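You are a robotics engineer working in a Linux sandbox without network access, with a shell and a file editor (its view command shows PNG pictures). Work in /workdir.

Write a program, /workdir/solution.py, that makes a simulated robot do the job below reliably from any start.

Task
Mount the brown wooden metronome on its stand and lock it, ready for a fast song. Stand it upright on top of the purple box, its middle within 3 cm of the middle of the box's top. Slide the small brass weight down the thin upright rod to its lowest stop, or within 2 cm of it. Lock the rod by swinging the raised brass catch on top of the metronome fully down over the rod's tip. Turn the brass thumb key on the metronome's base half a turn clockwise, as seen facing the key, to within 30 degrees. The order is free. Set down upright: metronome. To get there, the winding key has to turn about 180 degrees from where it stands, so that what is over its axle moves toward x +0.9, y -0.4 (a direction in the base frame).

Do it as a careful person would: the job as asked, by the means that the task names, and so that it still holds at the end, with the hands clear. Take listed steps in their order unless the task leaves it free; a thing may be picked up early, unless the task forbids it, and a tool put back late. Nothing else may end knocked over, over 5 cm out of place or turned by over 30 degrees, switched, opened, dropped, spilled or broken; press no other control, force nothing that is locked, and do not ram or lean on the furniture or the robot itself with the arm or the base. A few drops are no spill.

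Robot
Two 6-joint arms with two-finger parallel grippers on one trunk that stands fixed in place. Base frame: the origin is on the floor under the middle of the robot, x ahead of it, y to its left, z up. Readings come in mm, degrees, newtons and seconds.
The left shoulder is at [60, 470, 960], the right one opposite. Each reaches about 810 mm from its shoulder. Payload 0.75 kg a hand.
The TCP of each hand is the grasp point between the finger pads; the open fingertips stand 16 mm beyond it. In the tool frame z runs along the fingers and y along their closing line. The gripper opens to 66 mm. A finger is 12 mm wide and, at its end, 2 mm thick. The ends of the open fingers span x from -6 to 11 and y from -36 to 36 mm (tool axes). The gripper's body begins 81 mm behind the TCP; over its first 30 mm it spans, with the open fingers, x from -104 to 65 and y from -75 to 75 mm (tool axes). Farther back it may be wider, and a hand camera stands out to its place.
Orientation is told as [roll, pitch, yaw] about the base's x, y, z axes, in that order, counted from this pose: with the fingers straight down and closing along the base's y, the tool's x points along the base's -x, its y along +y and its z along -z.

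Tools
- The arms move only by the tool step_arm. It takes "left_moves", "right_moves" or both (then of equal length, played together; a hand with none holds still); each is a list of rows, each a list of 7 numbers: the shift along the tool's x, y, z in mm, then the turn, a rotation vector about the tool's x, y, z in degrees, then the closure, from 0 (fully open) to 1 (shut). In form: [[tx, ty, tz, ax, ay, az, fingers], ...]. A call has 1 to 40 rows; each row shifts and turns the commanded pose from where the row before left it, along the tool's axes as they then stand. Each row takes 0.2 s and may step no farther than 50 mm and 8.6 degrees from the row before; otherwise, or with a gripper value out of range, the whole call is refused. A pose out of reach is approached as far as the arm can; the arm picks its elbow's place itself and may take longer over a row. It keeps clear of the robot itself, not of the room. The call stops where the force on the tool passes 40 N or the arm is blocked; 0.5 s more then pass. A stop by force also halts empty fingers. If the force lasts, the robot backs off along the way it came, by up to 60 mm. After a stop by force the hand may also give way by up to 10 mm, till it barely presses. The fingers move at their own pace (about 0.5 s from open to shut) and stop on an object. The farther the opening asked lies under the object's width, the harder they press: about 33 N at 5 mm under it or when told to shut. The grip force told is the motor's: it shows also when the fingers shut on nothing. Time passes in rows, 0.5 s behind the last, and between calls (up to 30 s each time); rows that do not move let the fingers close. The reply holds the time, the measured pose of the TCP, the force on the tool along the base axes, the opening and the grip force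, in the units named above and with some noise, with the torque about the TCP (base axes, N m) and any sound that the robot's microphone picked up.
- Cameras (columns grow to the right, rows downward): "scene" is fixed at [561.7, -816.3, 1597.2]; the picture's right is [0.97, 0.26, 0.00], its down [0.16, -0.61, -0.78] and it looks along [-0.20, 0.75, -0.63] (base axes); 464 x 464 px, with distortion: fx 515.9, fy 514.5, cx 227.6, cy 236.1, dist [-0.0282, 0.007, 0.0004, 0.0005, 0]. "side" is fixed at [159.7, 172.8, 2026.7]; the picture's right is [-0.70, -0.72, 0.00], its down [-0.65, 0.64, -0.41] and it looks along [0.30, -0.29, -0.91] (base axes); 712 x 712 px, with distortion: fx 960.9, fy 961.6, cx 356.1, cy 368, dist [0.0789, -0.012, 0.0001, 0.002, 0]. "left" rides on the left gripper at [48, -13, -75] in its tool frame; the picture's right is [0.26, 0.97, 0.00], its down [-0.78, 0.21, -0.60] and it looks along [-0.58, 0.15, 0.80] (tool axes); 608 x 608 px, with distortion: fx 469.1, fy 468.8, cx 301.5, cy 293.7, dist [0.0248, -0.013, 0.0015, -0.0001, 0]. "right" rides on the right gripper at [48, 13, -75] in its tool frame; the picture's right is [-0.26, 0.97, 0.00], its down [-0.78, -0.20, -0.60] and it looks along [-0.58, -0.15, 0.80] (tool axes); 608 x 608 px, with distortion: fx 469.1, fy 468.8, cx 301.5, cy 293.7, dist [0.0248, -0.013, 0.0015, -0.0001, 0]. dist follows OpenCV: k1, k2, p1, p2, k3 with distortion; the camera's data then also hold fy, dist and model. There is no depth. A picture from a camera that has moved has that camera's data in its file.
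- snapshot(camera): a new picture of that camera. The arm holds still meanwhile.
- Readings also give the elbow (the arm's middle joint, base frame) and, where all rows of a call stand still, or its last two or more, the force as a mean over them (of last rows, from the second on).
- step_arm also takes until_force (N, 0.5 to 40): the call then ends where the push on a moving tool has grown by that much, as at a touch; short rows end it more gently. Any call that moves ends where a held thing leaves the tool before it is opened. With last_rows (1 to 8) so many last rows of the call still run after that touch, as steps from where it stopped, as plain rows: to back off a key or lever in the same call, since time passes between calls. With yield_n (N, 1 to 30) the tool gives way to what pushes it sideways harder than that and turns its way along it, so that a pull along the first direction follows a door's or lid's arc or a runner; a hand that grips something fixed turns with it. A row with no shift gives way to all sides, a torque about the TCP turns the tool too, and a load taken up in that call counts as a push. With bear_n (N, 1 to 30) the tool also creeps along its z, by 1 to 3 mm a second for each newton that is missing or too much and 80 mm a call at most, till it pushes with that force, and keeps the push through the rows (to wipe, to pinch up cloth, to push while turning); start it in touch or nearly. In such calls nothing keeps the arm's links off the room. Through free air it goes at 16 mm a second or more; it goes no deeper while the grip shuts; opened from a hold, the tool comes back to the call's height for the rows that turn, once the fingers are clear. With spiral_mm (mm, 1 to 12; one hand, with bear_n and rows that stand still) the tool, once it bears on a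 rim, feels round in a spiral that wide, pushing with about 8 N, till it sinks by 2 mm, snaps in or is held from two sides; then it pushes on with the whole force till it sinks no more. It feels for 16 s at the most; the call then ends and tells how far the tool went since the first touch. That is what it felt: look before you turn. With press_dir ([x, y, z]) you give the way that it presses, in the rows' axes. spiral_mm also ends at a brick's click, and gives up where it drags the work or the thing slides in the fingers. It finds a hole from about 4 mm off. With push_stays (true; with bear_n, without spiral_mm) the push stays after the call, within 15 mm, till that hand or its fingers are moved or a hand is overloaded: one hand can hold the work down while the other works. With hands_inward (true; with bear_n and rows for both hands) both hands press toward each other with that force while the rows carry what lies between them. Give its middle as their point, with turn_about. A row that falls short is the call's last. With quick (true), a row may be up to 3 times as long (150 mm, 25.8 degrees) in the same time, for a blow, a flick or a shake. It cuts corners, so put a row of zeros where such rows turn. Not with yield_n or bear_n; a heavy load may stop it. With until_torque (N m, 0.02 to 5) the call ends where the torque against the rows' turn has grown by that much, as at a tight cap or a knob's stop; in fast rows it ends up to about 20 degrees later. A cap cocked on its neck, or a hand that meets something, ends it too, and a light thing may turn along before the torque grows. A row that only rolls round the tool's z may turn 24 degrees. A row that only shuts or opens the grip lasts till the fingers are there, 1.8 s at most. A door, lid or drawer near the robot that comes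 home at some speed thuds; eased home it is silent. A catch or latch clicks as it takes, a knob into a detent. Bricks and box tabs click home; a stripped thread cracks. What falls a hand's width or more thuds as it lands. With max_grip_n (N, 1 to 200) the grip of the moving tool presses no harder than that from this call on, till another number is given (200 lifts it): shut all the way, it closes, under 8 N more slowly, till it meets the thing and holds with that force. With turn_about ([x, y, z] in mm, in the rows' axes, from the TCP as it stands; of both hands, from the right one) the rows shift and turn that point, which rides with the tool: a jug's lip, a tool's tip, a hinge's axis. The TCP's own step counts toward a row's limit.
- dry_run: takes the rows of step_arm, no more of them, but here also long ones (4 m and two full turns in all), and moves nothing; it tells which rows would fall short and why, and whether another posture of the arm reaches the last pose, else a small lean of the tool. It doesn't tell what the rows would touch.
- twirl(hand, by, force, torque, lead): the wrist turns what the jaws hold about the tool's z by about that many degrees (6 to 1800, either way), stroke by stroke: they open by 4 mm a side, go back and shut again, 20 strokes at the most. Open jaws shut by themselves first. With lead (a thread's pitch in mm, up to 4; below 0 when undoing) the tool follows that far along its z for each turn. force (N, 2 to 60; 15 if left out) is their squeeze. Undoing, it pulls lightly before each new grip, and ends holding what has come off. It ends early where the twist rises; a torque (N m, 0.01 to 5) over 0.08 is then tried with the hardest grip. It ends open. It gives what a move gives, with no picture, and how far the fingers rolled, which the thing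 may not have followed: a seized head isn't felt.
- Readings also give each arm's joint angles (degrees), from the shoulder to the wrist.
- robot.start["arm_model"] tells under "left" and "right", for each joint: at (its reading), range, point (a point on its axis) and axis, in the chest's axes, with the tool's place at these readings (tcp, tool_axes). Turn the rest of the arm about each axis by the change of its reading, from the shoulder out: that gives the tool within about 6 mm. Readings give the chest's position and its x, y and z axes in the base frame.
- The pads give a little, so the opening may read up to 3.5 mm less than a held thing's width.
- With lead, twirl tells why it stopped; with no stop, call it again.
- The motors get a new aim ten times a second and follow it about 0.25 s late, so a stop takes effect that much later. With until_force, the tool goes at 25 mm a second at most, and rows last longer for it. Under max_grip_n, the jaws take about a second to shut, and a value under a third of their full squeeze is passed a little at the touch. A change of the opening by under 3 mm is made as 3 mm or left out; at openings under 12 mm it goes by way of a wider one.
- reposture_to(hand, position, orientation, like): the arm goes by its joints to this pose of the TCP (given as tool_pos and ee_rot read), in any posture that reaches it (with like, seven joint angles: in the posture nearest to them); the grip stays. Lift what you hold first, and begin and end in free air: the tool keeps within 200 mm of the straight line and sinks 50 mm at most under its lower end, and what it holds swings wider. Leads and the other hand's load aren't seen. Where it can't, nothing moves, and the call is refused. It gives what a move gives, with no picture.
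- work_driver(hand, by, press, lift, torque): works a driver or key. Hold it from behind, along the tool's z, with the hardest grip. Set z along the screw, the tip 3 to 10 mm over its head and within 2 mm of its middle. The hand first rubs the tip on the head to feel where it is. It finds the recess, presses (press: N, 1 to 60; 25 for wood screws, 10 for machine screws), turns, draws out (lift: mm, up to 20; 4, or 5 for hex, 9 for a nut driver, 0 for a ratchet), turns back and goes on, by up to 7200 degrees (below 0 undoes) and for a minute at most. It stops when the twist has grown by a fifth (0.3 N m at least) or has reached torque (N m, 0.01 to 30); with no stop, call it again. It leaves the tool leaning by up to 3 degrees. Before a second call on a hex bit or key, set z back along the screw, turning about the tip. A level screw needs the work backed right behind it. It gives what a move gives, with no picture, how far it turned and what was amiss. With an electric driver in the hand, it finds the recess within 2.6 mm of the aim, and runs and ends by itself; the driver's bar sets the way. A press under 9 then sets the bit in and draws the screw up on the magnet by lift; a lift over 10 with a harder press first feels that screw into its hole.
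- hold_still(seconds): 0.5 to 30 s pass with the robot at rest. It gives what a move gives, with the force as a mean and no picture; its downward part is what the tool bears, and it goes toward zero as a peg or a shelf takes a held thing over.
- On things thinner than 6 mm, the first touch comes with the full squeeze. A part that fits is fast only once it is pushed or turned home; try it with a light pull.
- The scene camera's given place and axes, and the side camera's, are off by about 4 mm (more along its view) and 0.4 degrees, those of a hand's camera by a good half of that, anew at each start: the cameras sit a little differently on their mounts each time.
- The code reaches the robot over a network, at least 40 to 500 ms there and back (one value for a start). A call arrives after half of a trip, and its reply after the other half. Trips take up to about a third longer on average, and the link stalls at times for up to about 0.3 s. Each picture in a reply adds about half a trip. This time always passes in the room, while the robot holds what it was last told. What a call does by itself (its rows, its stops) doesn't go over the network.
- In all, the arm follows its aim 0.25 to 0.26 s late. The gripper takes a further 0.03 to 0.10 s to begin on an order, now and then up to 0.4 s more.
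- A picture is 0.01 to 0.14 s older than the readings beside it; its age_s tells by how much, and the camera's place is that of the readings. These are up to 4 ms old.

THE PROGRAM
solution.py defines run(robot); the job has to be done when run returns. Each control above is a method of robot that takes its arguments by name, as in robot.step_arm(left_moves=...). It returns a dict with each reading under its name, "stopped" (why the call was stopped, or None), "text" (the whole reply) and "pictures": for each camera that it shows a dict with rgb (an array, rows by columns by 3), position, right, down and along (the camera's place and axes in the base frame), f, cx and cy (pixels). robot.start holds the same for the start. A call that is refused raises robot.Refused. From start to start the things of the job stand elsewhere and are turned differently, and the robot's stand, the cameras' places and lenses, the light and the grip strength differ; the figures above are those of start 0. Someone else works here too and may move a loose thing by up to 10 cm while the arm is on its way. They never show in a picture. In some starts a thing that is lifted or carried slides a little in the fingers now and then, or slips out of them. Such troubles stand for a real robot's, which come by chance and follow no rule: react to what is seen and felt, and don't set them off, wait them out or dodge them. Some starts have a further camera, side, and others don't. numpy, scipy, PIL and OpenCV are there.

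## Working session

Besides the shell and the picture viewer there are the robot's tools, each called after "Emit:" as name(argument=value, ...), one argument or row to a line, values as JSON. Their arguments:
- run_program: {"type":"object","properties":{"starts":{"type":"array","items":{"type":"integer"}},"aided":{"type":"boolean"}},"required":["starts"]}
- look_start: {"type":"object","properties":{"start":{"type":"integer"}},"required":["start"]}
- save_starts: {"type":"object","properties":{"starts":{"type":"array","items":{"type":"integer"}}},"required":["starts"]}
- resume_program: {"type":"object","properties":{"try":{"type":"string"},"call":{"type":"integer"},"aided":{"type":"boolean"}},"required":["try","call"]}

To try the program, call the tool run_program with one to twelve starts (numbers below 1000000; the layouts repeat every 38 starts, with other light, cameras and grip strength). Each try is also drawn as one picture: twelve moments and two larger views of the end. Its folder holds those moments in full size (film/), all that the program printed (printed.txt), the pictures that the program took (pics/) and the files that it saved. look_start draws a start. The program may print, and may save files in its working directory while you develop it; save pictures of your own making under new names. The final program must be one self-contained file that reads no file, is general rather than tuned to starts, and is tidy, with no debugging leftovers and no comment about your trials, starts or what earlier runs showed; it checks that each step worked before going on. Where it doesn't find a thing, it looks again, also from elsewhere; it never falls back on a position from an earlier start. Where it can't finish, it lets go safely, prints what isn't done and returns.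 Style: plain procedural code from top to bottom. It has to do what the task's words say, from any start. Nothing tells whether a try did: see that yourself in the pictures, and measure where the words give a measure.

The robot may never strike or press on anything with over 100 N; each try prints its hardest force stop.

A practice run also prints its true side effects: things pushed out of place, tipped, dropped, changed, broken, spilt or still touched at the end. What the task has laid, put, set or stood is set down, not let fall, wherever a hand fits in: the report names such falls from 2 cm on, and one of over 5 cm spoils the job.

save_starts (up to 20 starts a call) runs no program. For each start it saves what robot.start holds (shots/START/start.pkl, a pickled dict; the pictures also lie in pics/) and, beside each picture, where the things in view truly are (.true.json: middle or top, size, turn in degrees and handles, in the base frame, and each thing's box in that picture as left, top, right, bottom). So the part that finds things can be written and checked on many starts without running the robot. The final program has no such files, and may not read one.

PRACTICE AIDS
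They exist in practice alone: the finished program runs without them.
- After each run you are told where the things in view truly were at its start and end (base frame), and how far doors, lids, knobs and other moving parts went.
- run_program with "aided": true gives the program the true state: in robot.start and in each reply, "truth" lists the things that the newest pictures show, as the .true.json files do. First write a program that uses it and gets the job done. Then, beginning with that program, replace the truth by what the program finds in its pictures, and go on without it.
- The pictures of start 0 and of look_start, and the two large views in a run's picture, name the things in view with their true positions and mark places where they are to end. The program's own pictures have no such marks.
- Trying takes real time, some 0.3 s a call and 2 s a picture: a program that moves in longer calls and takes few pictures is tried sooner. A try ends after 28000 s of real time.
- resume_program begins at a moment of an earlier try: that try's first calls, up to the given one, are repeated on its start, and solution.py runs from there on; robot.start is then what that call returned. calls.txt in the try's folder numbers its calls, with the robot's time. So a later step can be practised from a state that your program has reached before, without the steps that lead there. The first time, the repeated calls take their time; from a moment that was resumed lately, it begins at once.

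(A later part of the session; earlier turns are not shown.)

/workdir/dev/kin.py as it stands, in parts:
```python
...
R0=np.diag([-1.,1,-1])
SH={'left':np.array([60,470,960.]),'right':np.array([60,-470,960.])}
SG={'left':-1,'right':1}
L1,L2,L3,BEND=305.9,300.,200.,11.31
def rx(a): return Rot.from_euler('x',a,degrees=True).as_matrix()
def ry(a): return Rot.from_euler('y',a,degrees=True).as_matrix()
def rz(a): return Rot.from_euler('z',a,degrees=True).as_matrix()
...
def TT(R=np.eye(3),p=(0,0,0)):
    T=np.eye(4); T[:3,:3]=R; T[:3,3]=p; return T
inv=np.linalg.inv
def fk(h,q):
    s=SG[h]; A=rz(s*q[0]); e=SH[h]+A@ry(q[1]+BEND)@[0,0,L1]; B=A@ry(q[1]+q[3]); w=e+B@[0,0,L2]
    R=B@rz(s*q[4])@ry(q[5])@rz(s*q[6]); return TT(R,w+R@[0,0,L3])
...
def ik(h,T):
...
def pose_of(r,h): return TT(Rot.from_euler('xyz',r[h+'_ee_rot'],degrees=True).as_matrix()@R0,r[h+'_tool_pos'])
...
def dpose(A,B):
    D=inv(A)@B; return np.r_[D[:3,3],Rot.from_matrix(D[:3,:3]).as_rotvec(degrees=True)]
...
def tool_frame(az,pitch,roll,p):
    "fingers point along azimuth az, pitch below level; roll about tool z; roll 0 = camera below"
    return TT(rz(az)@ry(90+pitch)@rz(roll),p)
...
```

```bash
cd /workdir; ls -R runs | head -50; cat runs/003_start0/calls.txt; grep -v "^left_\|^chest" runs/003_start0/printed.txt | cut -c1-600 | head -90
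```

```text
runs:
003_start0

runs/003_start0:
calls.txt
film
film.png
pics
printed.txt
solution.py

runs/003_start0/film:
00_0s.png
01_0s.png
02_5s.png
03_5s.png
04_5s.png
05_5s.png
06_12s.png
07_12s.png
08_12s.png
09_12s.png
10_14s.png
11_14s.png

runs/003_start0/pics:
000_left.json
000_left.png
000_right.json
000_right.png
000_scene.json
000_scene.png
000_side.json
000_side.png
003_right.json
003_right.png
006_right.json
006_right.png
008_right.json
008_right.png
010_right.json
010_right.png
1 0.2 s dry_run
2 3.1 s step_arm
3 3.5 s snapshot
4 5.4 s step_arm
5 6.0 s snapshot
6 7.6 s step_arm
7 8.1 s snapshot
8 9.6 s step_arm
9 9.9 s snapshot
10 12.0 s hold_still
11 14.1 s step_arm
[{'name': 'metronome', 'centre': [545.0, -210.0, 993.0], 'size': [110.0, 90.0, 225.0], 'yaw': -22.0, 'tilt': 0, 'foot_top_z': [880.0, 1105.0]}, {'name': 'pedal box', 'centre': [467.0, 118.0, 912.0], 'size': [95.0, 150.0, 65.0], 'yaw': 158.0, 'tilt': 0, 'foot_top_z': [880.0, 945.0]}, {'name': 'metronome weight', 'centre': [534.0, -236.0, 1033.0], 'handles': [[534.0, -238.0, 1033.0]], 'moves': 'slides', 'axis': [0.0, 0.0, 1.0], 'now': 45.0, 'shut_open': [0.0, 90.0]}, {'name': 'metronome catch', 'centre': [539.0, -225.0, 1119.0], 'handles': [[539.0, -224.0, 1132.0]], 'moves': 'turns', 'axis': [-0
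{'stopped': None, 'text': 'right hand would fall short: row 2 (row 2: joint 5 at its end (1 is at the shoulder); short by 469.0 mm and 0.0 degrees; no clear posture reaches the last pose from here)', 'right hand would fall short': 'row 2 (row 2: joint 5 at its end (1 is at the shoulder); short by 469.0 mm and 0.0 degrees; no clear posture reaches the last pose from here)', 'truth': [{'name': 'metronome', 'centre': [545.0, -210.0, 993.0], 'size': [110.0, 90.0, 225.0], 'yaw': -22.0, 'tilt': 0, 'foot_top_z': [880.0, 1105.0]}, {'name': 'pedal box', 'centre': [467.0, 118.0, 912.0], 'size': [95.0, 1
call 9 rows 3.5106663703918457 s [] None
time: 3.1
right_tool_pos: [377.4, -430.1, 1127.0]
right_ee_rot: [0.7, -14.4, 54.7]
right_ft_force: [-11.5, 0.6, -10.1]
right_torque: [-0.1, 0.16, 0.0]
right_finger_gap: 66.1
right_grip_force: 0.1
right_joint angles: [-0.4, -12.1, 0.0, 91.6, 12.1, 92.6, -53.8]
right_elbow: [56.1, -469.8, 1266.0]
right joints allow a turn about the tool's z of: [230.0, -120.0]
err base [-2.6 -0.1 -3. ] rot [-0.62  0.6   0.29] fk [ 0.05 -0.4   0.18  0.1   0.04 -0.01] ik [array([ -0.5, -12.1,   0. ,  91.1,  12.3,  92.3, -54. ]), array([  -0.5,  -12.1,    0. ,   91.1, -167.7,  -92.3,  126. ])]
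snap 2.082329273223877 ['stopped', 'text', 'taken', 'truth', 'pictures'] ['right']
taken
[{'name': 'metronome', 'centre': [545.0, -210.0, 993.0], 'size': [110.0, 90.0, 225.0], 'yaw': -22.0, 'tilt': 0, 'foot_top_z': [880.0, 1105.0]}, {'name': 'pedal box', 'centre': [467.0, 118.0, 912.0], 'size': [95.0, 150.0, 65.0], 'yaw': 158.0, 'tilt': 0, 'foot_top_z': [880.0, 945.0]}, {'name': 'metronome weight', 'centre': [534.0, -236.0, 1033.0], 'handles': [[534.0, -238.0, 1033.0]], 'moves': 'slides', 'axis': [0.0, 0.0, 1.0], 'now': 45.0, 'shut_open': [0.0, 90.0]}, {'name': 'metronome catch', 'centre': [539.0, -225.0, 1119.0], 'handles': [[539.0, -224.0, 1132.0]], 'moves': 'turns', 'axis': [-0
call 4 rows 2.7756235599517822 s [] None
time: 5.4
right_tool_pos: [468.0, -393.7, 1019.6]
right_ee_rot: [0.5, -19.8, 67.6]
right_ft_force: [-6.0, -1.3, 0.3]
right_torque: [-0.09, 0.34, 0.1]
right_finger_gap: 66.1
right_grip_force: 0.3
right_joint angles: [2.0, 5.4, 0.0, 93.3, 18.9, 74.2, -69.8]
right_elbow: [147.0, -466.9, 1252.9]
right joints allow a turn about the tool's z of: [240.0, -100.0]
err base [-2.  -3.7 -0.4] rot [-0.36  0.2   0.38] fk [-0.35 -0.21  0.34 -0.02  0.04 -0.06] ik [array([  2.5,   5.4,   0. ,  93.2,  18.9,  73.7, -69.7]), array([   2.5,    5.4,    0. ,   93.2, -161.1,  -73.7,  110.3])]
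snap 3.246047258377075 ['stopped', 'text', 'taken', 'truth', 'pictures'] ['right']
taken
call 3 rows 2.2069685459136963 s [] None
time: 7.6
right_tool_pos: [505.7, -323.4, 1000.9]
right_ee_rot: [0.0, -34.5, 68.0]
right_ft_force: [1.5, -0.1, 5.5]
right_torque: [-0.1, 0.33, 0.18]
right_finger_gap: 66.1
right_grip_force: 0.1
right_joint angles: [5.9, 11.0, 0.0, 94.0, 34.5, 62.0, -75.1]
right_elbow: [175.0, -458.0, 1243.0]
right joints allow a turn about the tool's z of: [250.0, -100.0]
err base [ 0.7 -3.4  0.9] rot [0.  0.5 0. ] fk [ 0.03 -0.46  0.49  0.02  0.03  0.06] ik [array([  6.2,  10.8,   0. ,  94.6,  35.2,  61.4, -75.4]), array([   6.2,   10.8,    0. ,   94.6, -144.8,  -61.4,  104.6])]
snap 2.210264205932617 ['stopped', 'text', 'taken', 'truth', 'pictures'] ['right']
taken
call 2 rows 1.844236135482788 s [] None
time: 9.6
right_tool_pos: [506.6, -310.4, 1049.5]
right_ee_rot: [2.6, -43.3, 66.3]
right_ft_force: [-1.0, 2.8, -7.7]
right_torque: [-0.12, -0.29, -0.16]
right_finger_gap: 66.1
right_grip_force: 0.0
right_joint angles: [4.4, 9.1, 0.0, 90.9, 43.1, 66.3, -76.2]
right_elbow: [165.9, -462.1, 1247.1]
right joints allow a turn about the tool's z of: [250.0, -100.0]
err base [  1.6  -0.4 -20.5] rot [-1.42  1.67  1.26] fk [ 0.02 -0.39  0.71 -0.15  0.11 -0.05] ik [array([  4.2,   6.9,   0. ,  90.6,  43.9,  66.3, -76.3]), array([   4.2,    6.9,    0. ,   90.6, -136.1,  -66.3,  103.7])]
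snap 2.2031424045562744 ['stopped', 'text', 'taken', 'truth', 'pictures'] ['right']
taken
time: 12.0
right_tool_pos: [507.3, -310.2, 1052.1]
right_ee_rot: [2.4, -43.5, 66.6]
right_ft_force: [-0.5, 1.8, -7.6]
right_mean force: [-0.45, 1.28, -7.93]
right_torque: [-0.21, -0.29, -0.18]
right_finger_gap: 66.1
right_grip_force: 0.2
right_joint angles: [4.4, 9.0, 0.0, 90.6, 43.2, 66.4, -76.2]
right_elbow: [164.8, -461.9, 1247.0]
call 5 rows 3.451885461807251 s [] None
time: 14.1
right_tool_pos: [403.7, -427.0, 1118.1]
right_ee_rot: [2.1, -14.8, 67.4]
right_ft_force: [-1.6, 0.7, -9.2]
right_torque: [0.14, -0.37, -0.12]
right_finger_gap: 66.1
right_grip_force: 0.1
right_joint angles: [-1.2, -4.7, 0.0, 85.7, 14.6, 95.4, -67.1]
right_elbow: [94.8, -471.0, 1264.0]
right joints allow a turn about the tool's z of: [240.0, -100.0]
err base [  3.7   3.  -11.9] rot [-1.95  0.19  0.58] fk [ 0.02 -0.34  0.56 -0.07  0.03 -0.06] ik [array([ -1.4,  -6.3,   0. ,  85.1,  14.1,  95.7, -67.3]), array([  -1.4,   -6.3,    0. ,   85.1, -165.9,  -95.7,  112.7])]
```

View /workdir/runs/003_start0/film.png

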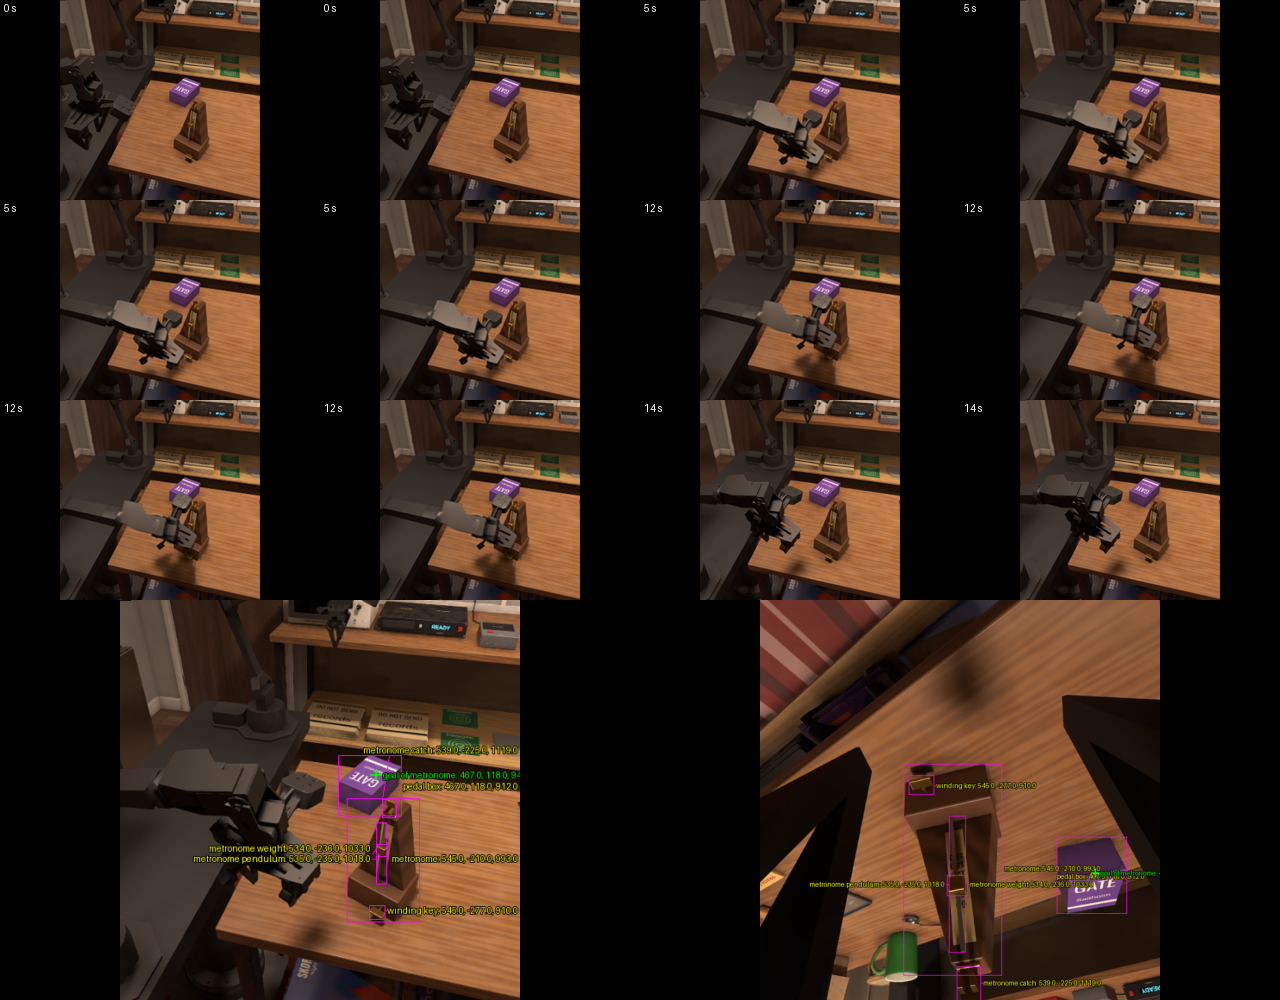

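```bash
cd /workdir; cat > tile.py <<'E'
import cv2, numpy as np, sys, os
# tile.py out cols size gamma files...
out,cols,sz,g=sys.argv[1],int(sys.argv[2]),int(sys.argv[3]),float(sys.argv[4])
ims=[]
for f in sys.argv[5:]:
    im=cv2.imread(f); im=cv2.resize(im,(sz,int(sz*im.shape[0]/im.shape[1])),interpolation=cv2.INTER_CUBIC if sz>im.shape[1] else cv2.INTER_AREA)
    im=(255*(im/255.)**g).astype(np.uint8)
    cv2.putText(im,os.path.basename(f)[:-4],(5,18),0,0.6,(0,255,0),2); ims.append(im)
while len(ims)%cols: ims.append(np.zeros_like(ims[0]))
cv2.imwrite(out,np.vstack([np.hstack(ims[i:i+cols]) for i in range(0,len(ims),cols)]))
E
python3 tile.py pics/t.png 2 800 0.6 runs/003_start0/pics/0{03,06,08,10}_right.png
```

```text
(no output)
```

View /workdir/pics/t.png

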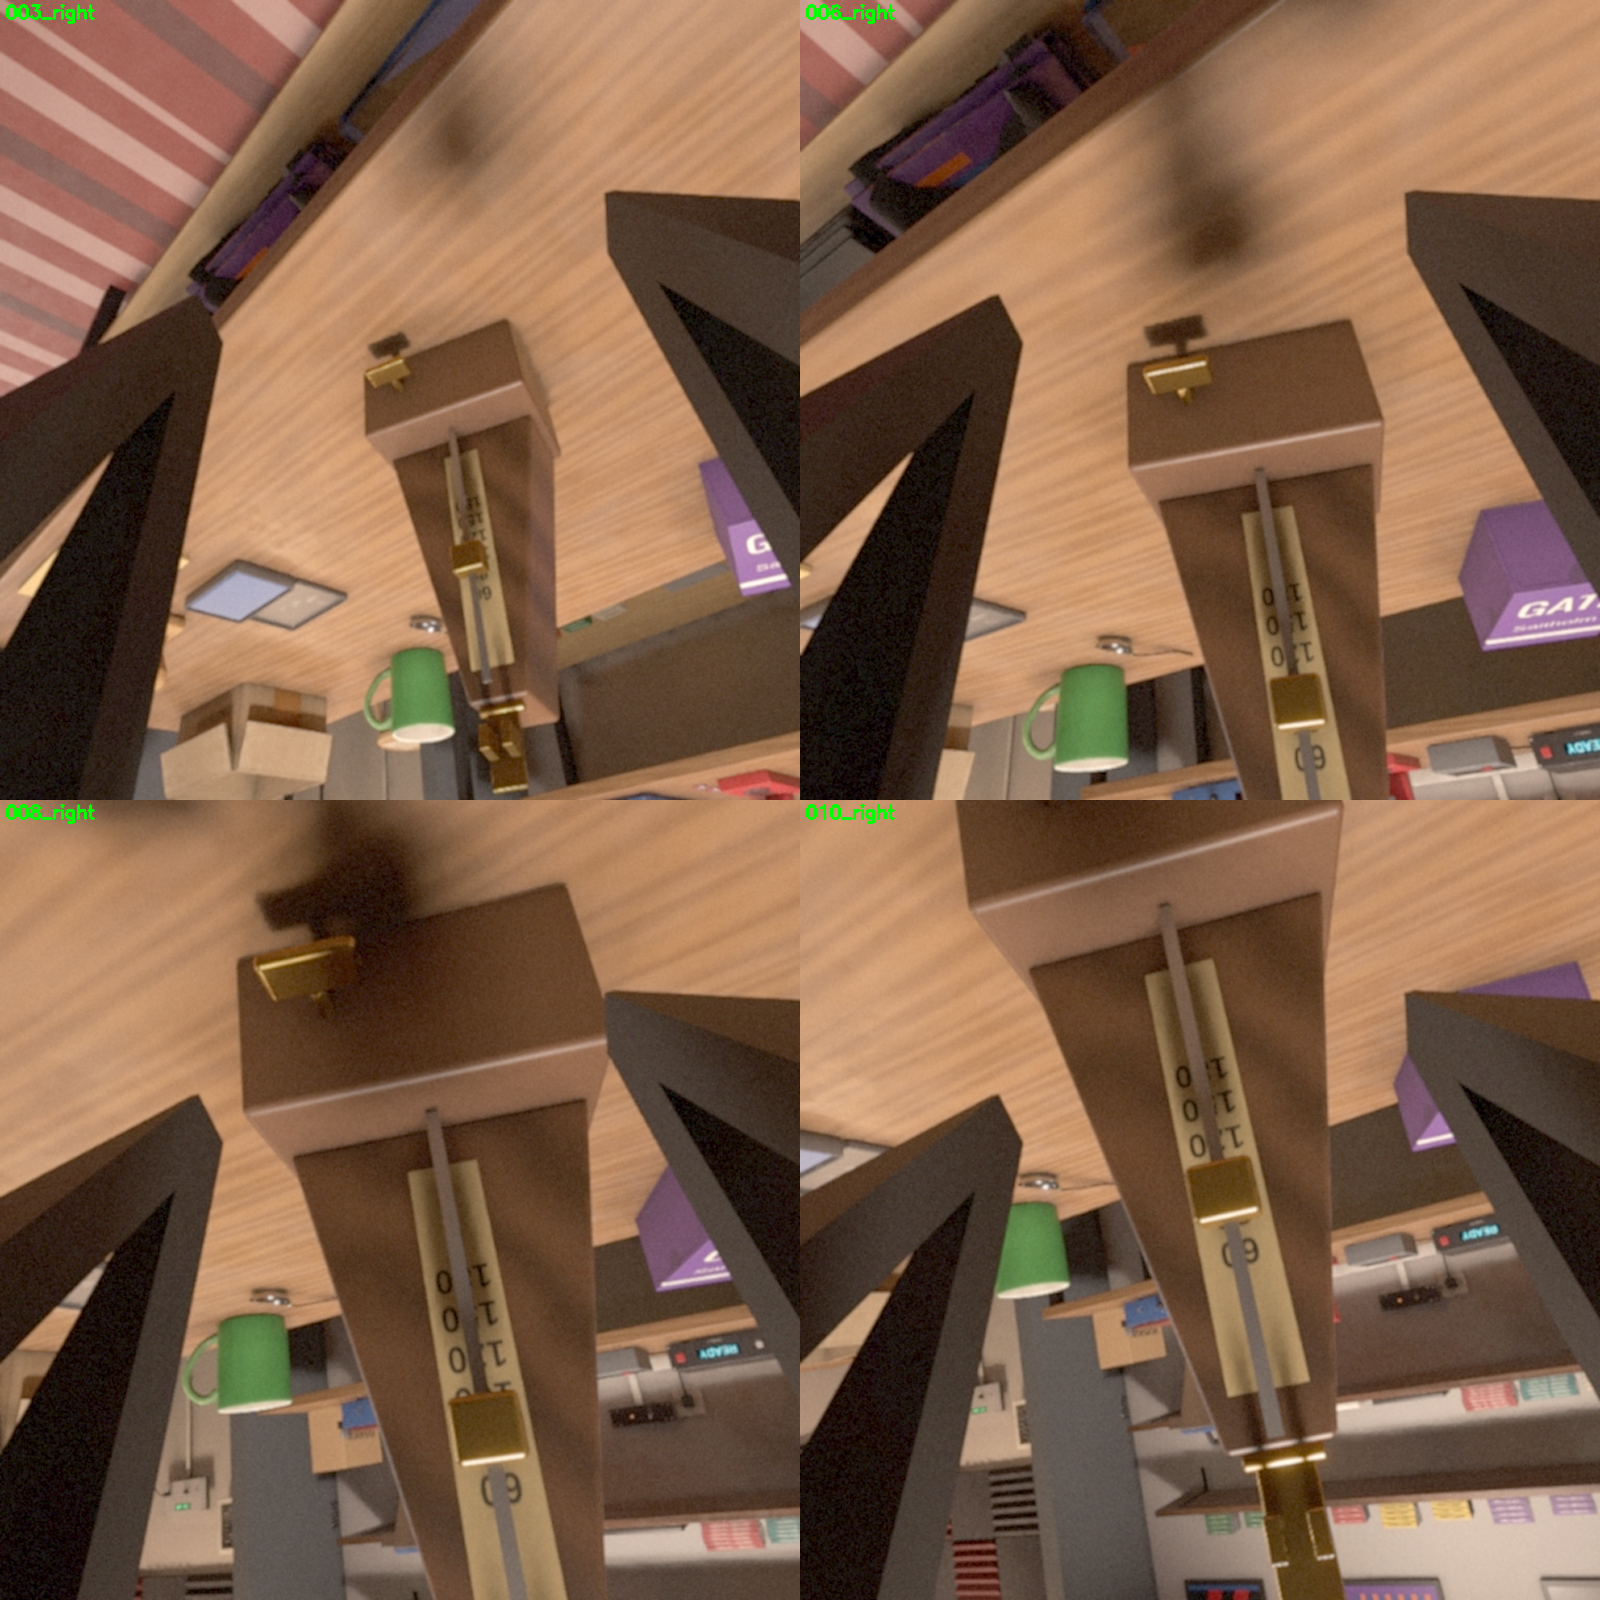

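```bash
cd /workdir/dev && cat > vis0.py <<'E'
import numpy as np, cv2, json, pickle, glob, os
from kin import *
def load_pic(png):
    d=json.load(open(png[:-4]+'.json')); d={k:(np.array(v) if isinstance(v,list) else v) for k,v in d.items()}
    d['rgb']=cv2.imread(png)[:,:,::-1].copy(); return d
def cam_pose(p):
    U,_,V=np.linalg.svd(np.c_[p['right'],p['down'],p['along']]); return TT(U@V,p['position'])
def xf(T,P): return P@T[:3,:3].T+T[:3,3]
def project(p,P):
    z=np.maximum(P[...,2],1.); x=np.clip(P[...,0]/z,-1.5,1.5); y=np.clip(P[...,1]/z,-1.5,1.5); r=x*x+y*y
    k1,k2,p1,p2,k3=p['dist']; g=1+r*(k1+r*(k2+r*k3))
    return np.stack([p['f']*(x*g+2*p1*x*y+p2*(r+2*x*x))+p['cx'],p['fy']*(y*g+p1*(r+2*y*y)+2*p2*x*y)+p['cy']],-1)
EDGES=np.array([(a,a|b) for a in range(8) for b in (1,2,4) if not a&b])
def block(x,y,z,xt=None,T=np.eye(4)):
    return xf(T,np.array([[(xt if k and xt else x)[i],y[j],z[k]] for k in (0,1) for j in (0,1) for i in (0,1)],float))
FACES=np.array([(0,4,2),(1,3,5),(0,1,4),(2,6,3),(0,2,1),(4,5,6)])
def planes(V):
    n=np.cross(V[FACES[:,1]]-V[FACES[:,0]],V[FACES[:,2]]-V[FACES[:,0]]); n/=np.linalg.norm(n,axis=1)[:,None]
    return n,(n*V[FACES[:,0]]).sum(1)
def hidden(P,eye,parts,eps=0.3):
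    h=np.zeros(len(P),bool); D=eye-P
    for V in parts:
        n,d=planes(V); s=P@n.T-d+eps; v=D@n.T
        v=np.where(abs(v)<1e-9,1e-9,v); t=-s/v
        t0=np.where(v<0,t,0).max(1); t1=np.where(v>0,t,1).min(1)
        h|=t0<t1
    return h
DIM=dict(bx=55,by=45,bz=50,tb=50,tt=17,tf=-12,tk=42,tz=225,px=12,p0=63,p1=205,wx=10,wy0=-34,wy1=-22,wz=8,wc=153,
  kx=25,kz=30,kw=14,kt=3,k0=-70,k1=-55,rx=2.5,r1=221,ry=-27,cx=10,cl=32,cy=-9,cz=223,ct=1.5,f0=12,f1=23,fd=14,fi=4,fo=8,py=0.6)
def metro(D,w=0,c=80,k=0):
    K=TT(ry(k),[D['kx'],0,D['kz']]); C=TT(rx(-c),[0,D['cy'],D['cz']])
    return dict(base=block((-D['bx'],D['bx']),(-D['by'],D['by']),(0,D['bz'])),
      tower=block((-D['tb'],D['tb']),(D['tf'],D['tk']),(D['bz'],D['tz']),(-D['tt'],D['tt'])),
      plate=block((-D['px'],D['px']),(D['tf']-D['py'],D['tf']+2),(D['p0'],D['p1'])),
      rod=block((-D['rx'],D['rx']),(D['ry']-.8,D['ry']+.8),(D['bz']+3,D['r1'])),
      weight=block((-D['wx'],D['wx']),(D['wy0'],D['wy1']),(D['wc']+w-D['wz'],D['wc']+w+D['wz'])),
      key=block((-D['kw'],D['kw']),(D['k0'],D['k1']),(-D['kt'],D['kt']),T=K),
      catch=block((-D['cx'],D['cx']),(-D['cl'],0),(-D['ct'],D['ct']),T=C),
      p1=block((D['fi'],D['fo']),(-D['f1'],-D['f0']),(-D['fd'],0),T=C),
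      p2=block((-D['fo'],-D['fi']),(-D['f1'],-D['f0']),(-D['fd'],0),T=C))
def draw(p,T,parts,sc=2,col=(0,255,0),im=None,g=0.6):
    if im is None:
        im=cv2.resize((255*(p['rgb'][:,:,::-1]/255.)**g).astype(np.uint8),None,fx=sc,fy=sc,interpolation=cv2.INTER_CUBIC)
    eye=inv(T)[:3,3]
    for V in parts.values():
        for a,b in EDGES:
            n=int(np.linalg.norm(project(p,xf(T,V[a]))-project(p,xf(T,V[b])))*sc/4)+2
            P=np.linspace(V[a],V[b],n); P=P[~hidden(P,eye,parts.values())]
            for u in (project(p,xf(T,P))+.5)*sc-.5:
                u=np.round(u).astype(int)
                if 0<=u[0]<im.shape[1] and 0<=u[1]<im.shape[0]: im[u[1],u[0]]=col
    return im
def truth(s,cam='side'):
    T={}
    for f in sorted(glob.glob(f'/workdir/shots/{s}/pics/*.true.json')):
        for t in json.load(open(f))['things']: T[t['name']]=t
    return T
def true_pose(t):
    return TT(rz(t['yaw']),[t['centre'][0],t['centre'][1],t['foot_top_z'][0]])
E
cat > t1.py <<'E'
from vis0 import *
# manual corner clicks (800px tiles) for the 4 hand pictures -> PnP as a first guess
import scipy.optimize as so
s=608/800
D=dict(DIM)
clicks={3:[((-55,-45,0),(507,320)),((55,-45,0),(365,372)),((-55,-45,50),(522,378)),((55,-45,50),(366,434)),((-55,45,50),(559,453)),((-17,-12,225),(525,692)),((-17,42,225),(557,720))],
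 6:[((-55,-45,0),(550,320)),((55,-45,0),(328,364)),((-55,-45,50),(582,420)),((55,-45,50),(329,468)),((-50,-12,50),(571,464)),((50,-12,50),(361,502)),((0,-34,153),(499,702))],
 8:[((-55,-45,0),(564,83)),((55,-45,0),(239,160)),((-55,-45,50),(606,240)),((55,-45,50),(246,312)),((-50,-12,50),(585,300)),((50,-12,50),(296,357)),((0,-34,153),(488,628))],
 10:[((55,-45,50),(173,109)),((-55,-45,50),(541,5)),((-50,-12,50),(519,93)),((50,-12,50),(231,169)),((-17,-12,225),(535,633)),((17,-12,225),(430,653)),((0,-34,153),(424,391))]}
M=TT(rz(-22),[545,-210,880]); out={}; ims=[]
for k,cl in clicks.items():
    p=load_pic(f'/workdir/runs/003_start0/pics/{k:03d}_right.png'); T0=inv(cam_pose(p))@M
    P=np.array([c[0] for c in cl],float); U=np.array([c[1] for c in cl])*s
    f=lambda x:T0@TT(Rot.from_rotvec(x[3:]).as_matrix(),x[:3])
    r=so.least_squares(lambda x:(project(p,xf(f(x),P))-U).ravel(),np.zeros(6)); T=f(r.x); out[k]=T
    print(k,r.fun.round(1),dpose(cam_pose(p),M@inv(T)).round(1))
    ims.append(draw(p,T,metro(D),sc=1.5))
pickle.dump(out,open('init0.pkl','wb'))
cv2.imwrite('../pics/t.png',np.vstack([np.hstack(ims[:2]),np.hstack(ims[2:])]))
E
python3 t1.py
```

```text
3 [-0.1  2.8  1.9  2.9 -2.3 -1.8  1.2 -4.8 -1.2 -2.2  1.1  1.8 -0.6  0.6] [ -0.    1.3 -19.7   3.3  -0.6  -2.4]
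6 [ 1.9  6.4  0.1  7.8 -0.9 -3.3  1.1 -4.3 -2.2 -6.2 -0.5 -6.7  0.4  5.3] [-4.6 -4.3 -3.9  3.2  1.5 -1.6]
8 [  5.    8.1  -2.9   9.4   2.2  -3.    1.1  -0.9  -5.8 -10.6   0.3 -11.5
  -0.7   5.9] [ -5.6 -25.4  -6.3  -2.9   3.   -1. ]
10 [ 4.6 -1.3 -5.   2.9 -5.5 -4.3  4.  -6.3  3.8  1.1 -3.   1.5  1.2  4.4] [ -4.4 -10.1 -12.    1.1   2.7  -1.2]
```

View /workdir/pics/t.png

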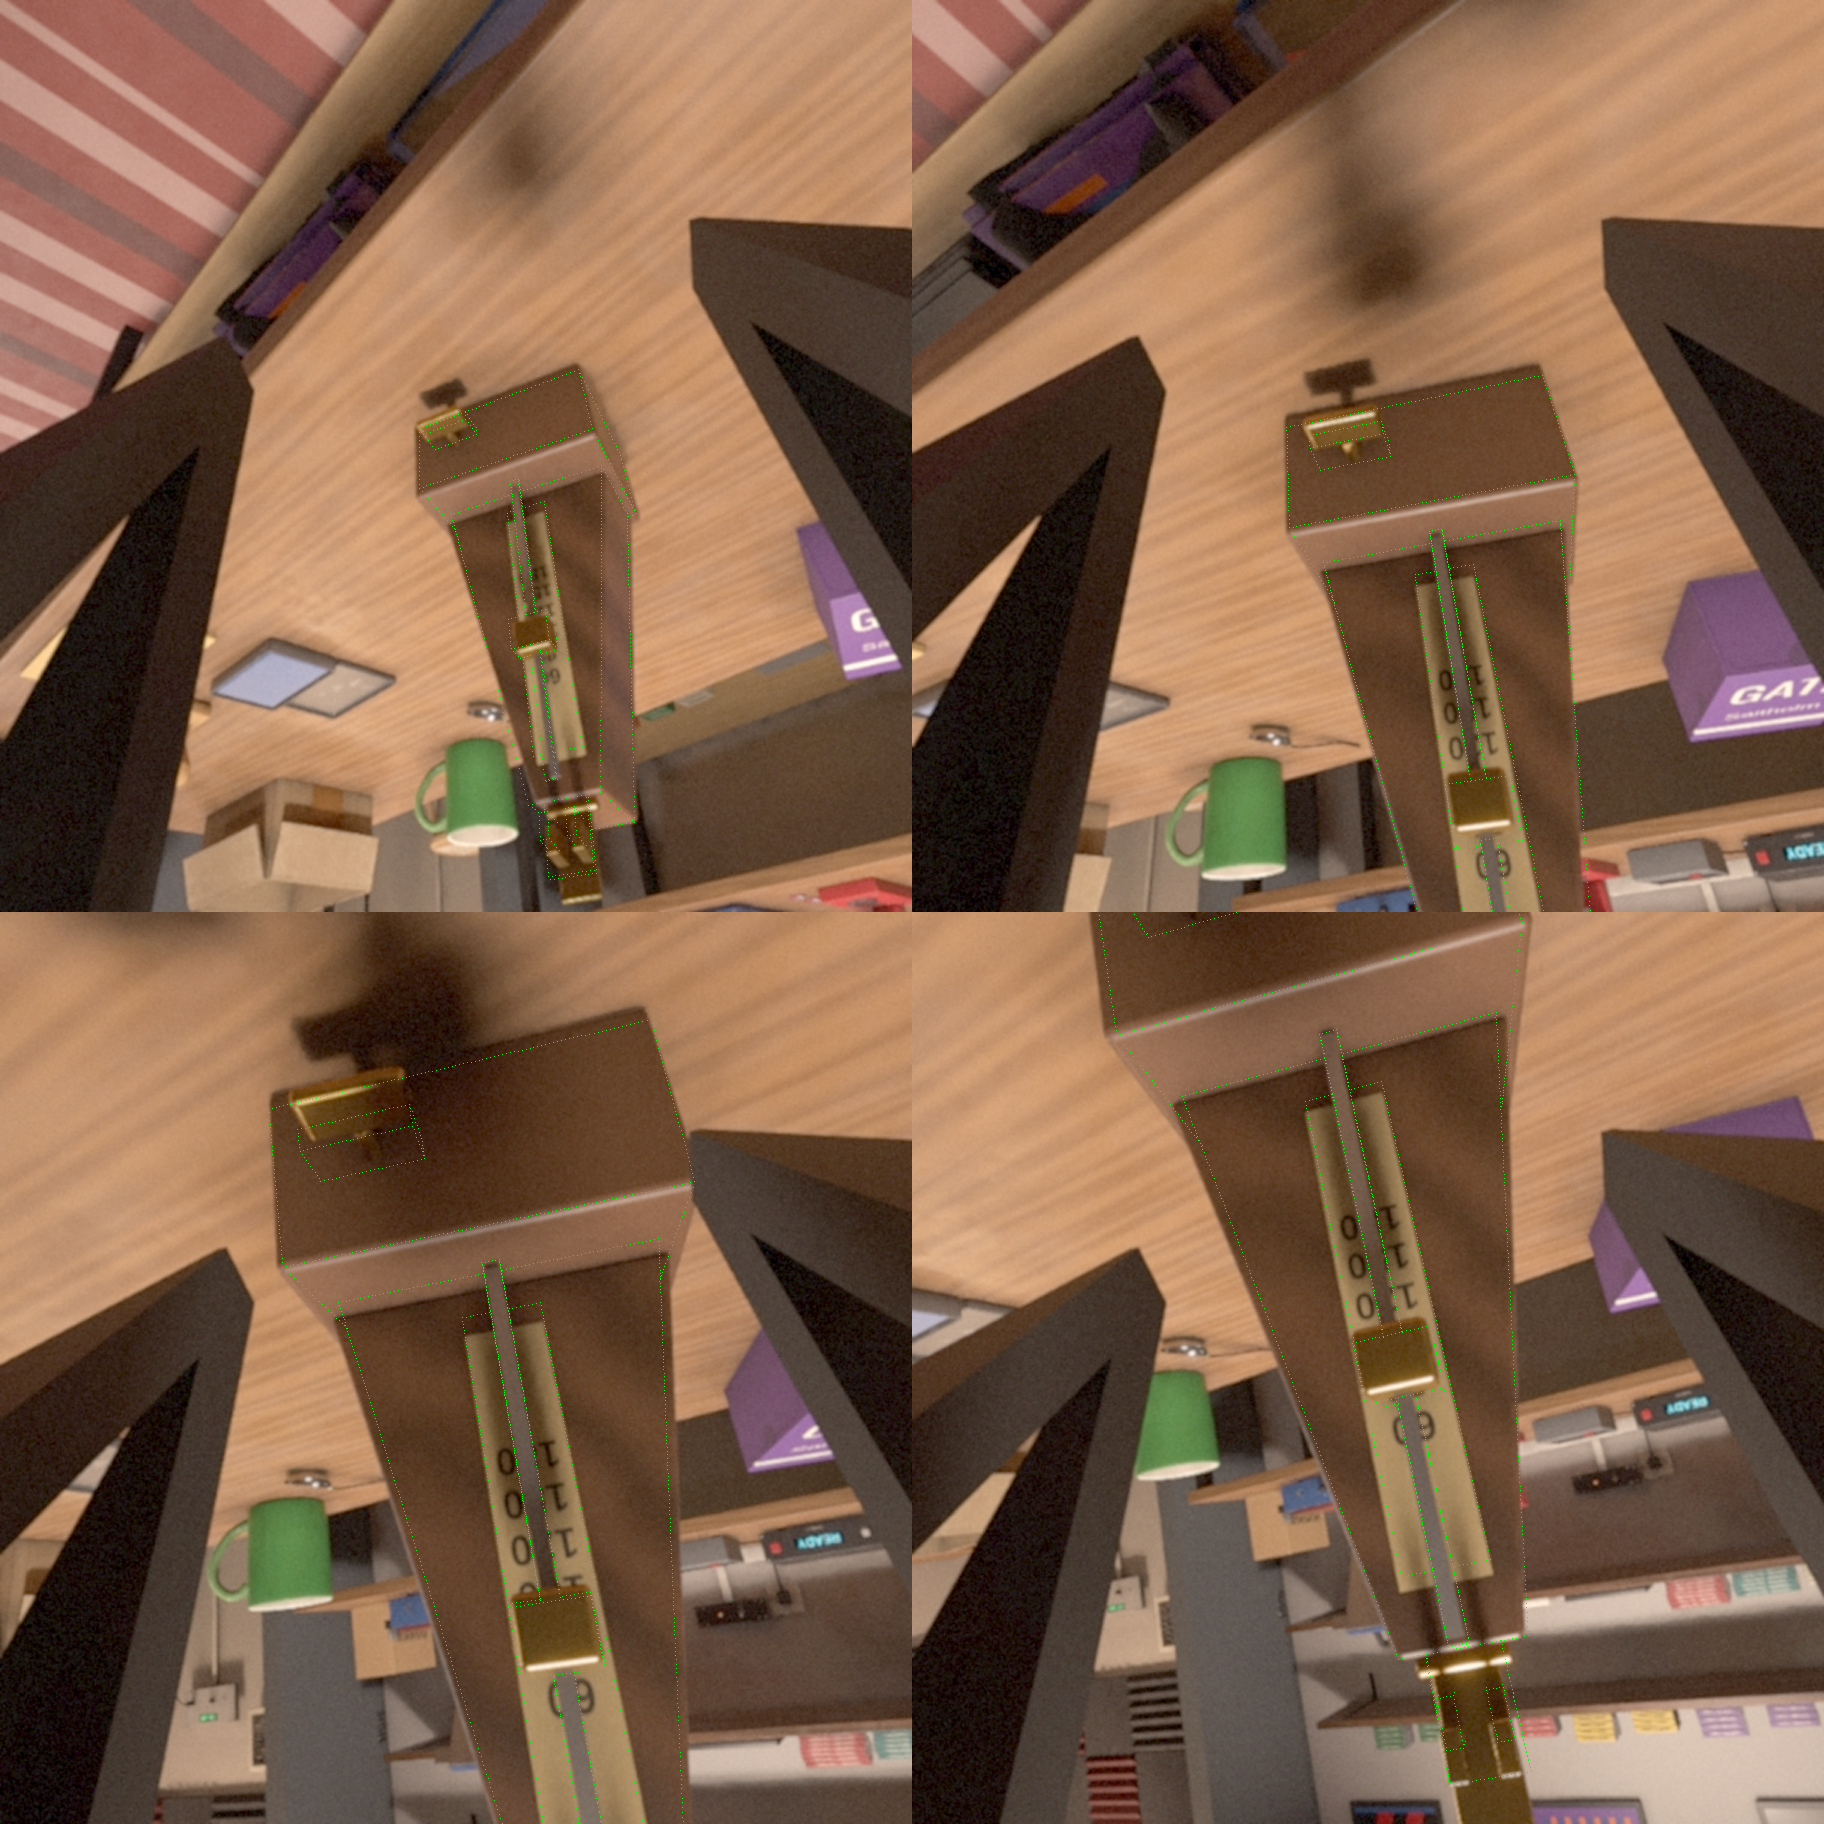

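```bash
cd /workdir/dev && cat > mot0.py <<'E'
LIM=np.array([[-175,175],[-104,70],[-1,1],[12,178],[-175,175],[-105,126],[-175,175]],float)
def xf(T,P): return np.asarray(P,float)@T[:3,:3].T+T[:3,3]
HAND=np.array([(x,y,z,r) for x,y,z,r in
  [(2,s*35,10,8) for s in(-1,1)]+[(2,s*38,-10,12) for s in(-1,1)]+[(2,s*42,-35,18) for s in(-1,1)]+[(2,s*46,-62,24) for s in(-1,1)]+
  [(x,y,-100,25) for x in(-15,20) for y in(-52,-18,18,52)]+[(48,0,-85,25),(-50,0,-110,28),(-80,0,-105,28),(0,0,-140,42),(0,0,-195,42)]])
def body(h,q):
    s=SG[h]; A=rz(s*q[0]); e=SH[h]+A@ry(q[1]+BEND)@[0,0,L1]; T=fk(h,q); w=T[:3,3]-L3*T[:3,2]
    return np.r_[xf(T,HAND[:,:3]),np.linspace(e,w,7)],np.r_[HAND[:,3],[40]*7]
def clearance(h,q,obst):
    P,r=body(h,q); c=(P[:,2]-r-880).min()
    for T,lo,hi in obst:
        L=xf(inv(T),P); c=min(c,(np.linalg.norm(np.maximum(0,np.maximum(lo-L,L-hi)),axis=1)-r).min())
    return c
def solve(h,T,near,margin=4):
    S=[q for q in ik(h,T) if np.all((q>=LIM[:,0]+margin)|(np.arange(7)==2)) and np.all((q<=LIM[:,1]-margin)|(np.arange(7)==2))]
    return min(S,key=lambda q:np.abs(q-near).sum()) if S else None
def newjob(robot):
    j=dict(robot=robot,r=robot.start,aim={},q={},grip={'left':0.,'right':0.},log=[])
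    for h in SG:
        j['aim'][h]=TT(R0,[300,-SG[h]*470,1160]); j['q'][h]=solve(h,j['aim'][h],np.array(robot.start[h+'_joint angles']))
    return j
def play(j,h,poses,grip=None,**opt):
    if grip is not None: j['grip'][h]=grip
    rows=[]
    for P in poses:
        rows.append([float(x) for x in dpose(j['aim'][h],P)]+[float(j['grip'][h])]); j['aim'][h]=P
        q=solve(h,P,j['q'][h],0)
        if q is not None: j['q'][h]=q
    for i in range(0,len(rows),40):
        r=j['robot'].step_arm(**{h+'_moves':rows[i:i+40]},**opt); j['r']=r
        if r['stopped']: print('STOPPED',r['stopped']); break
    qm=np.array(r[h+'_joint angles'])
    j['log'].append(dict(h=h,t=r['time'],qc=j['q'][h].copy(),qm=qm,aim=j['aim'][h].copy(),meas=pose_of(r,h),f=r[h+'_ft_force']))
    print('t',r['time'],h,len(rows),'rows q',qm.round(0),'lag',(j['q'][h]-qm).round(1),'dp',(pose_of(r,h)[:3,3]-j['aim'][h][:3,3]).round(1))
    return r
def jpath(h,a,b,mm=35,deg=8):
    Ps=[fk(h,a+(b-a)*t) for t in np.linspace(0,1,11)]
    d=np.array([dpose(Ps[i],Ps[i+1]) for i in range(10)])
    n=int(max(1,np.ceil(10*np.linalg.norm(d[:,:3],axis=1).max()/mm),np.ceil(10*np.linalg.norm(d[:,3:],axis=1).max()/deg),np.ceil(np.abs(b-a).max()/12)))
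    return [a+(b-a)*(i+1)/n for i in range(n)]
def route(h,a,b,obst,need=25):
    def ok(Q): return all(clearance(h,q,obst)>=min(need,clearance(h,a,obst)-1,clearance(h,b,obst)-1) for q in Q)
    def up(q,k):
        v=q.copy(); v[1]-=k; v[3]+=k*0.8; v[1]=max(v[1],-60); v[3]=min(v[3],135); return v
    for ka,kb in sorted([(x,y) for x in (0,12,25,45) for y in (0,12,25,45)],key=sum):
        W=[a,up(a,ka),up(b,kb),b]; Q=[]
        for u,v in zip(W,W[1:]):
            if np.abs(u-v).max()>1e-6: Q+=jpath(h,u,v)
        if ok(Q): return Q
def travel(j,h,q,obst):
    Q=route(h,j['q'][h],q,obst)
    if Q is None: print('no route'); return None
    r=play(j,h,[fk(h,x) for x in Q+[q]])
    j['q'][h]=q
    if np.abs(np.array(r[h+'_joint angles'])-q).max()>15: print('BRANCH MISMATCH',q.round(0))
    return r
def camT(j,h):
    p=j['robot'].start['pictures'][h]; U,_,V=np.linalg.svd(np.c_[p['right'],p['down'],p['along']])
    return inv(pose_of(j['robot'].start,h))@TT(U@V,p['position'])
def tru(r,name):
    t=[t for t in r['truth'] if t['name']==name][0]
    return TT(rz(t['yaw']),[t['centre'][0],t['centre'][1],t['foot_top_z'][0]])
E
cat > e2.py <<'E'
def run(robot):
    j=newjob(robot); M=tru(robot.start,'metronome'); B=tru(robot.start,'pedal box')
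    obst=[(M,np.array([-55,-75,0]),np.array([55,45,265])),(B,np.array([-48,-75,0]),np.array([48,75,65]))]
    rng=np.random.default_rng(int(M[0,3]+M[1,3]*7)%1000)
    for h in ('right','left'):
        print(camT(j,h).round(3))
        home=j['q'][h].copy(); C=camT(j,h); n=0
        rad=np.degrees(np.arctan2(*(M[:2,3]-SH[h][:2])[::-1]))
        for tr in range(3000):
            az=rad+rng.uniform(-70,70); pitch=rng.uniform(5,70); roll=rng.choice([0,0,0,90,-90]); d=rng.uniform(150,330)
            tgt=M[:3,3]+[0,0,rng.choice([60,120,140,190])]
            R=tool_frame(az,pitch,roll,[0,0,0]); cam=R@C
            T=TT(R[:3,:3],tgt-d*cam[:3,2]-cam[:3,3])
            q=solve(h,T,j['q'][h],8)
            if q is None or q[3]<25 or abs(q[5])<12 or clearance(h,q,obst)<30 or abs(T[1,3])>480: continue
            if travel(j,h,q,obst) is None: continue
            s=robot.snapshot(camera=h); n+=1
            if n>=7: break
        travel(j,h,home,obst)
    pickle.dump(j['log'],open('log.pkl','wb'))
E
cat kin.py mot0.py e2.py > ../solution.py
```

```text
(no output)
```

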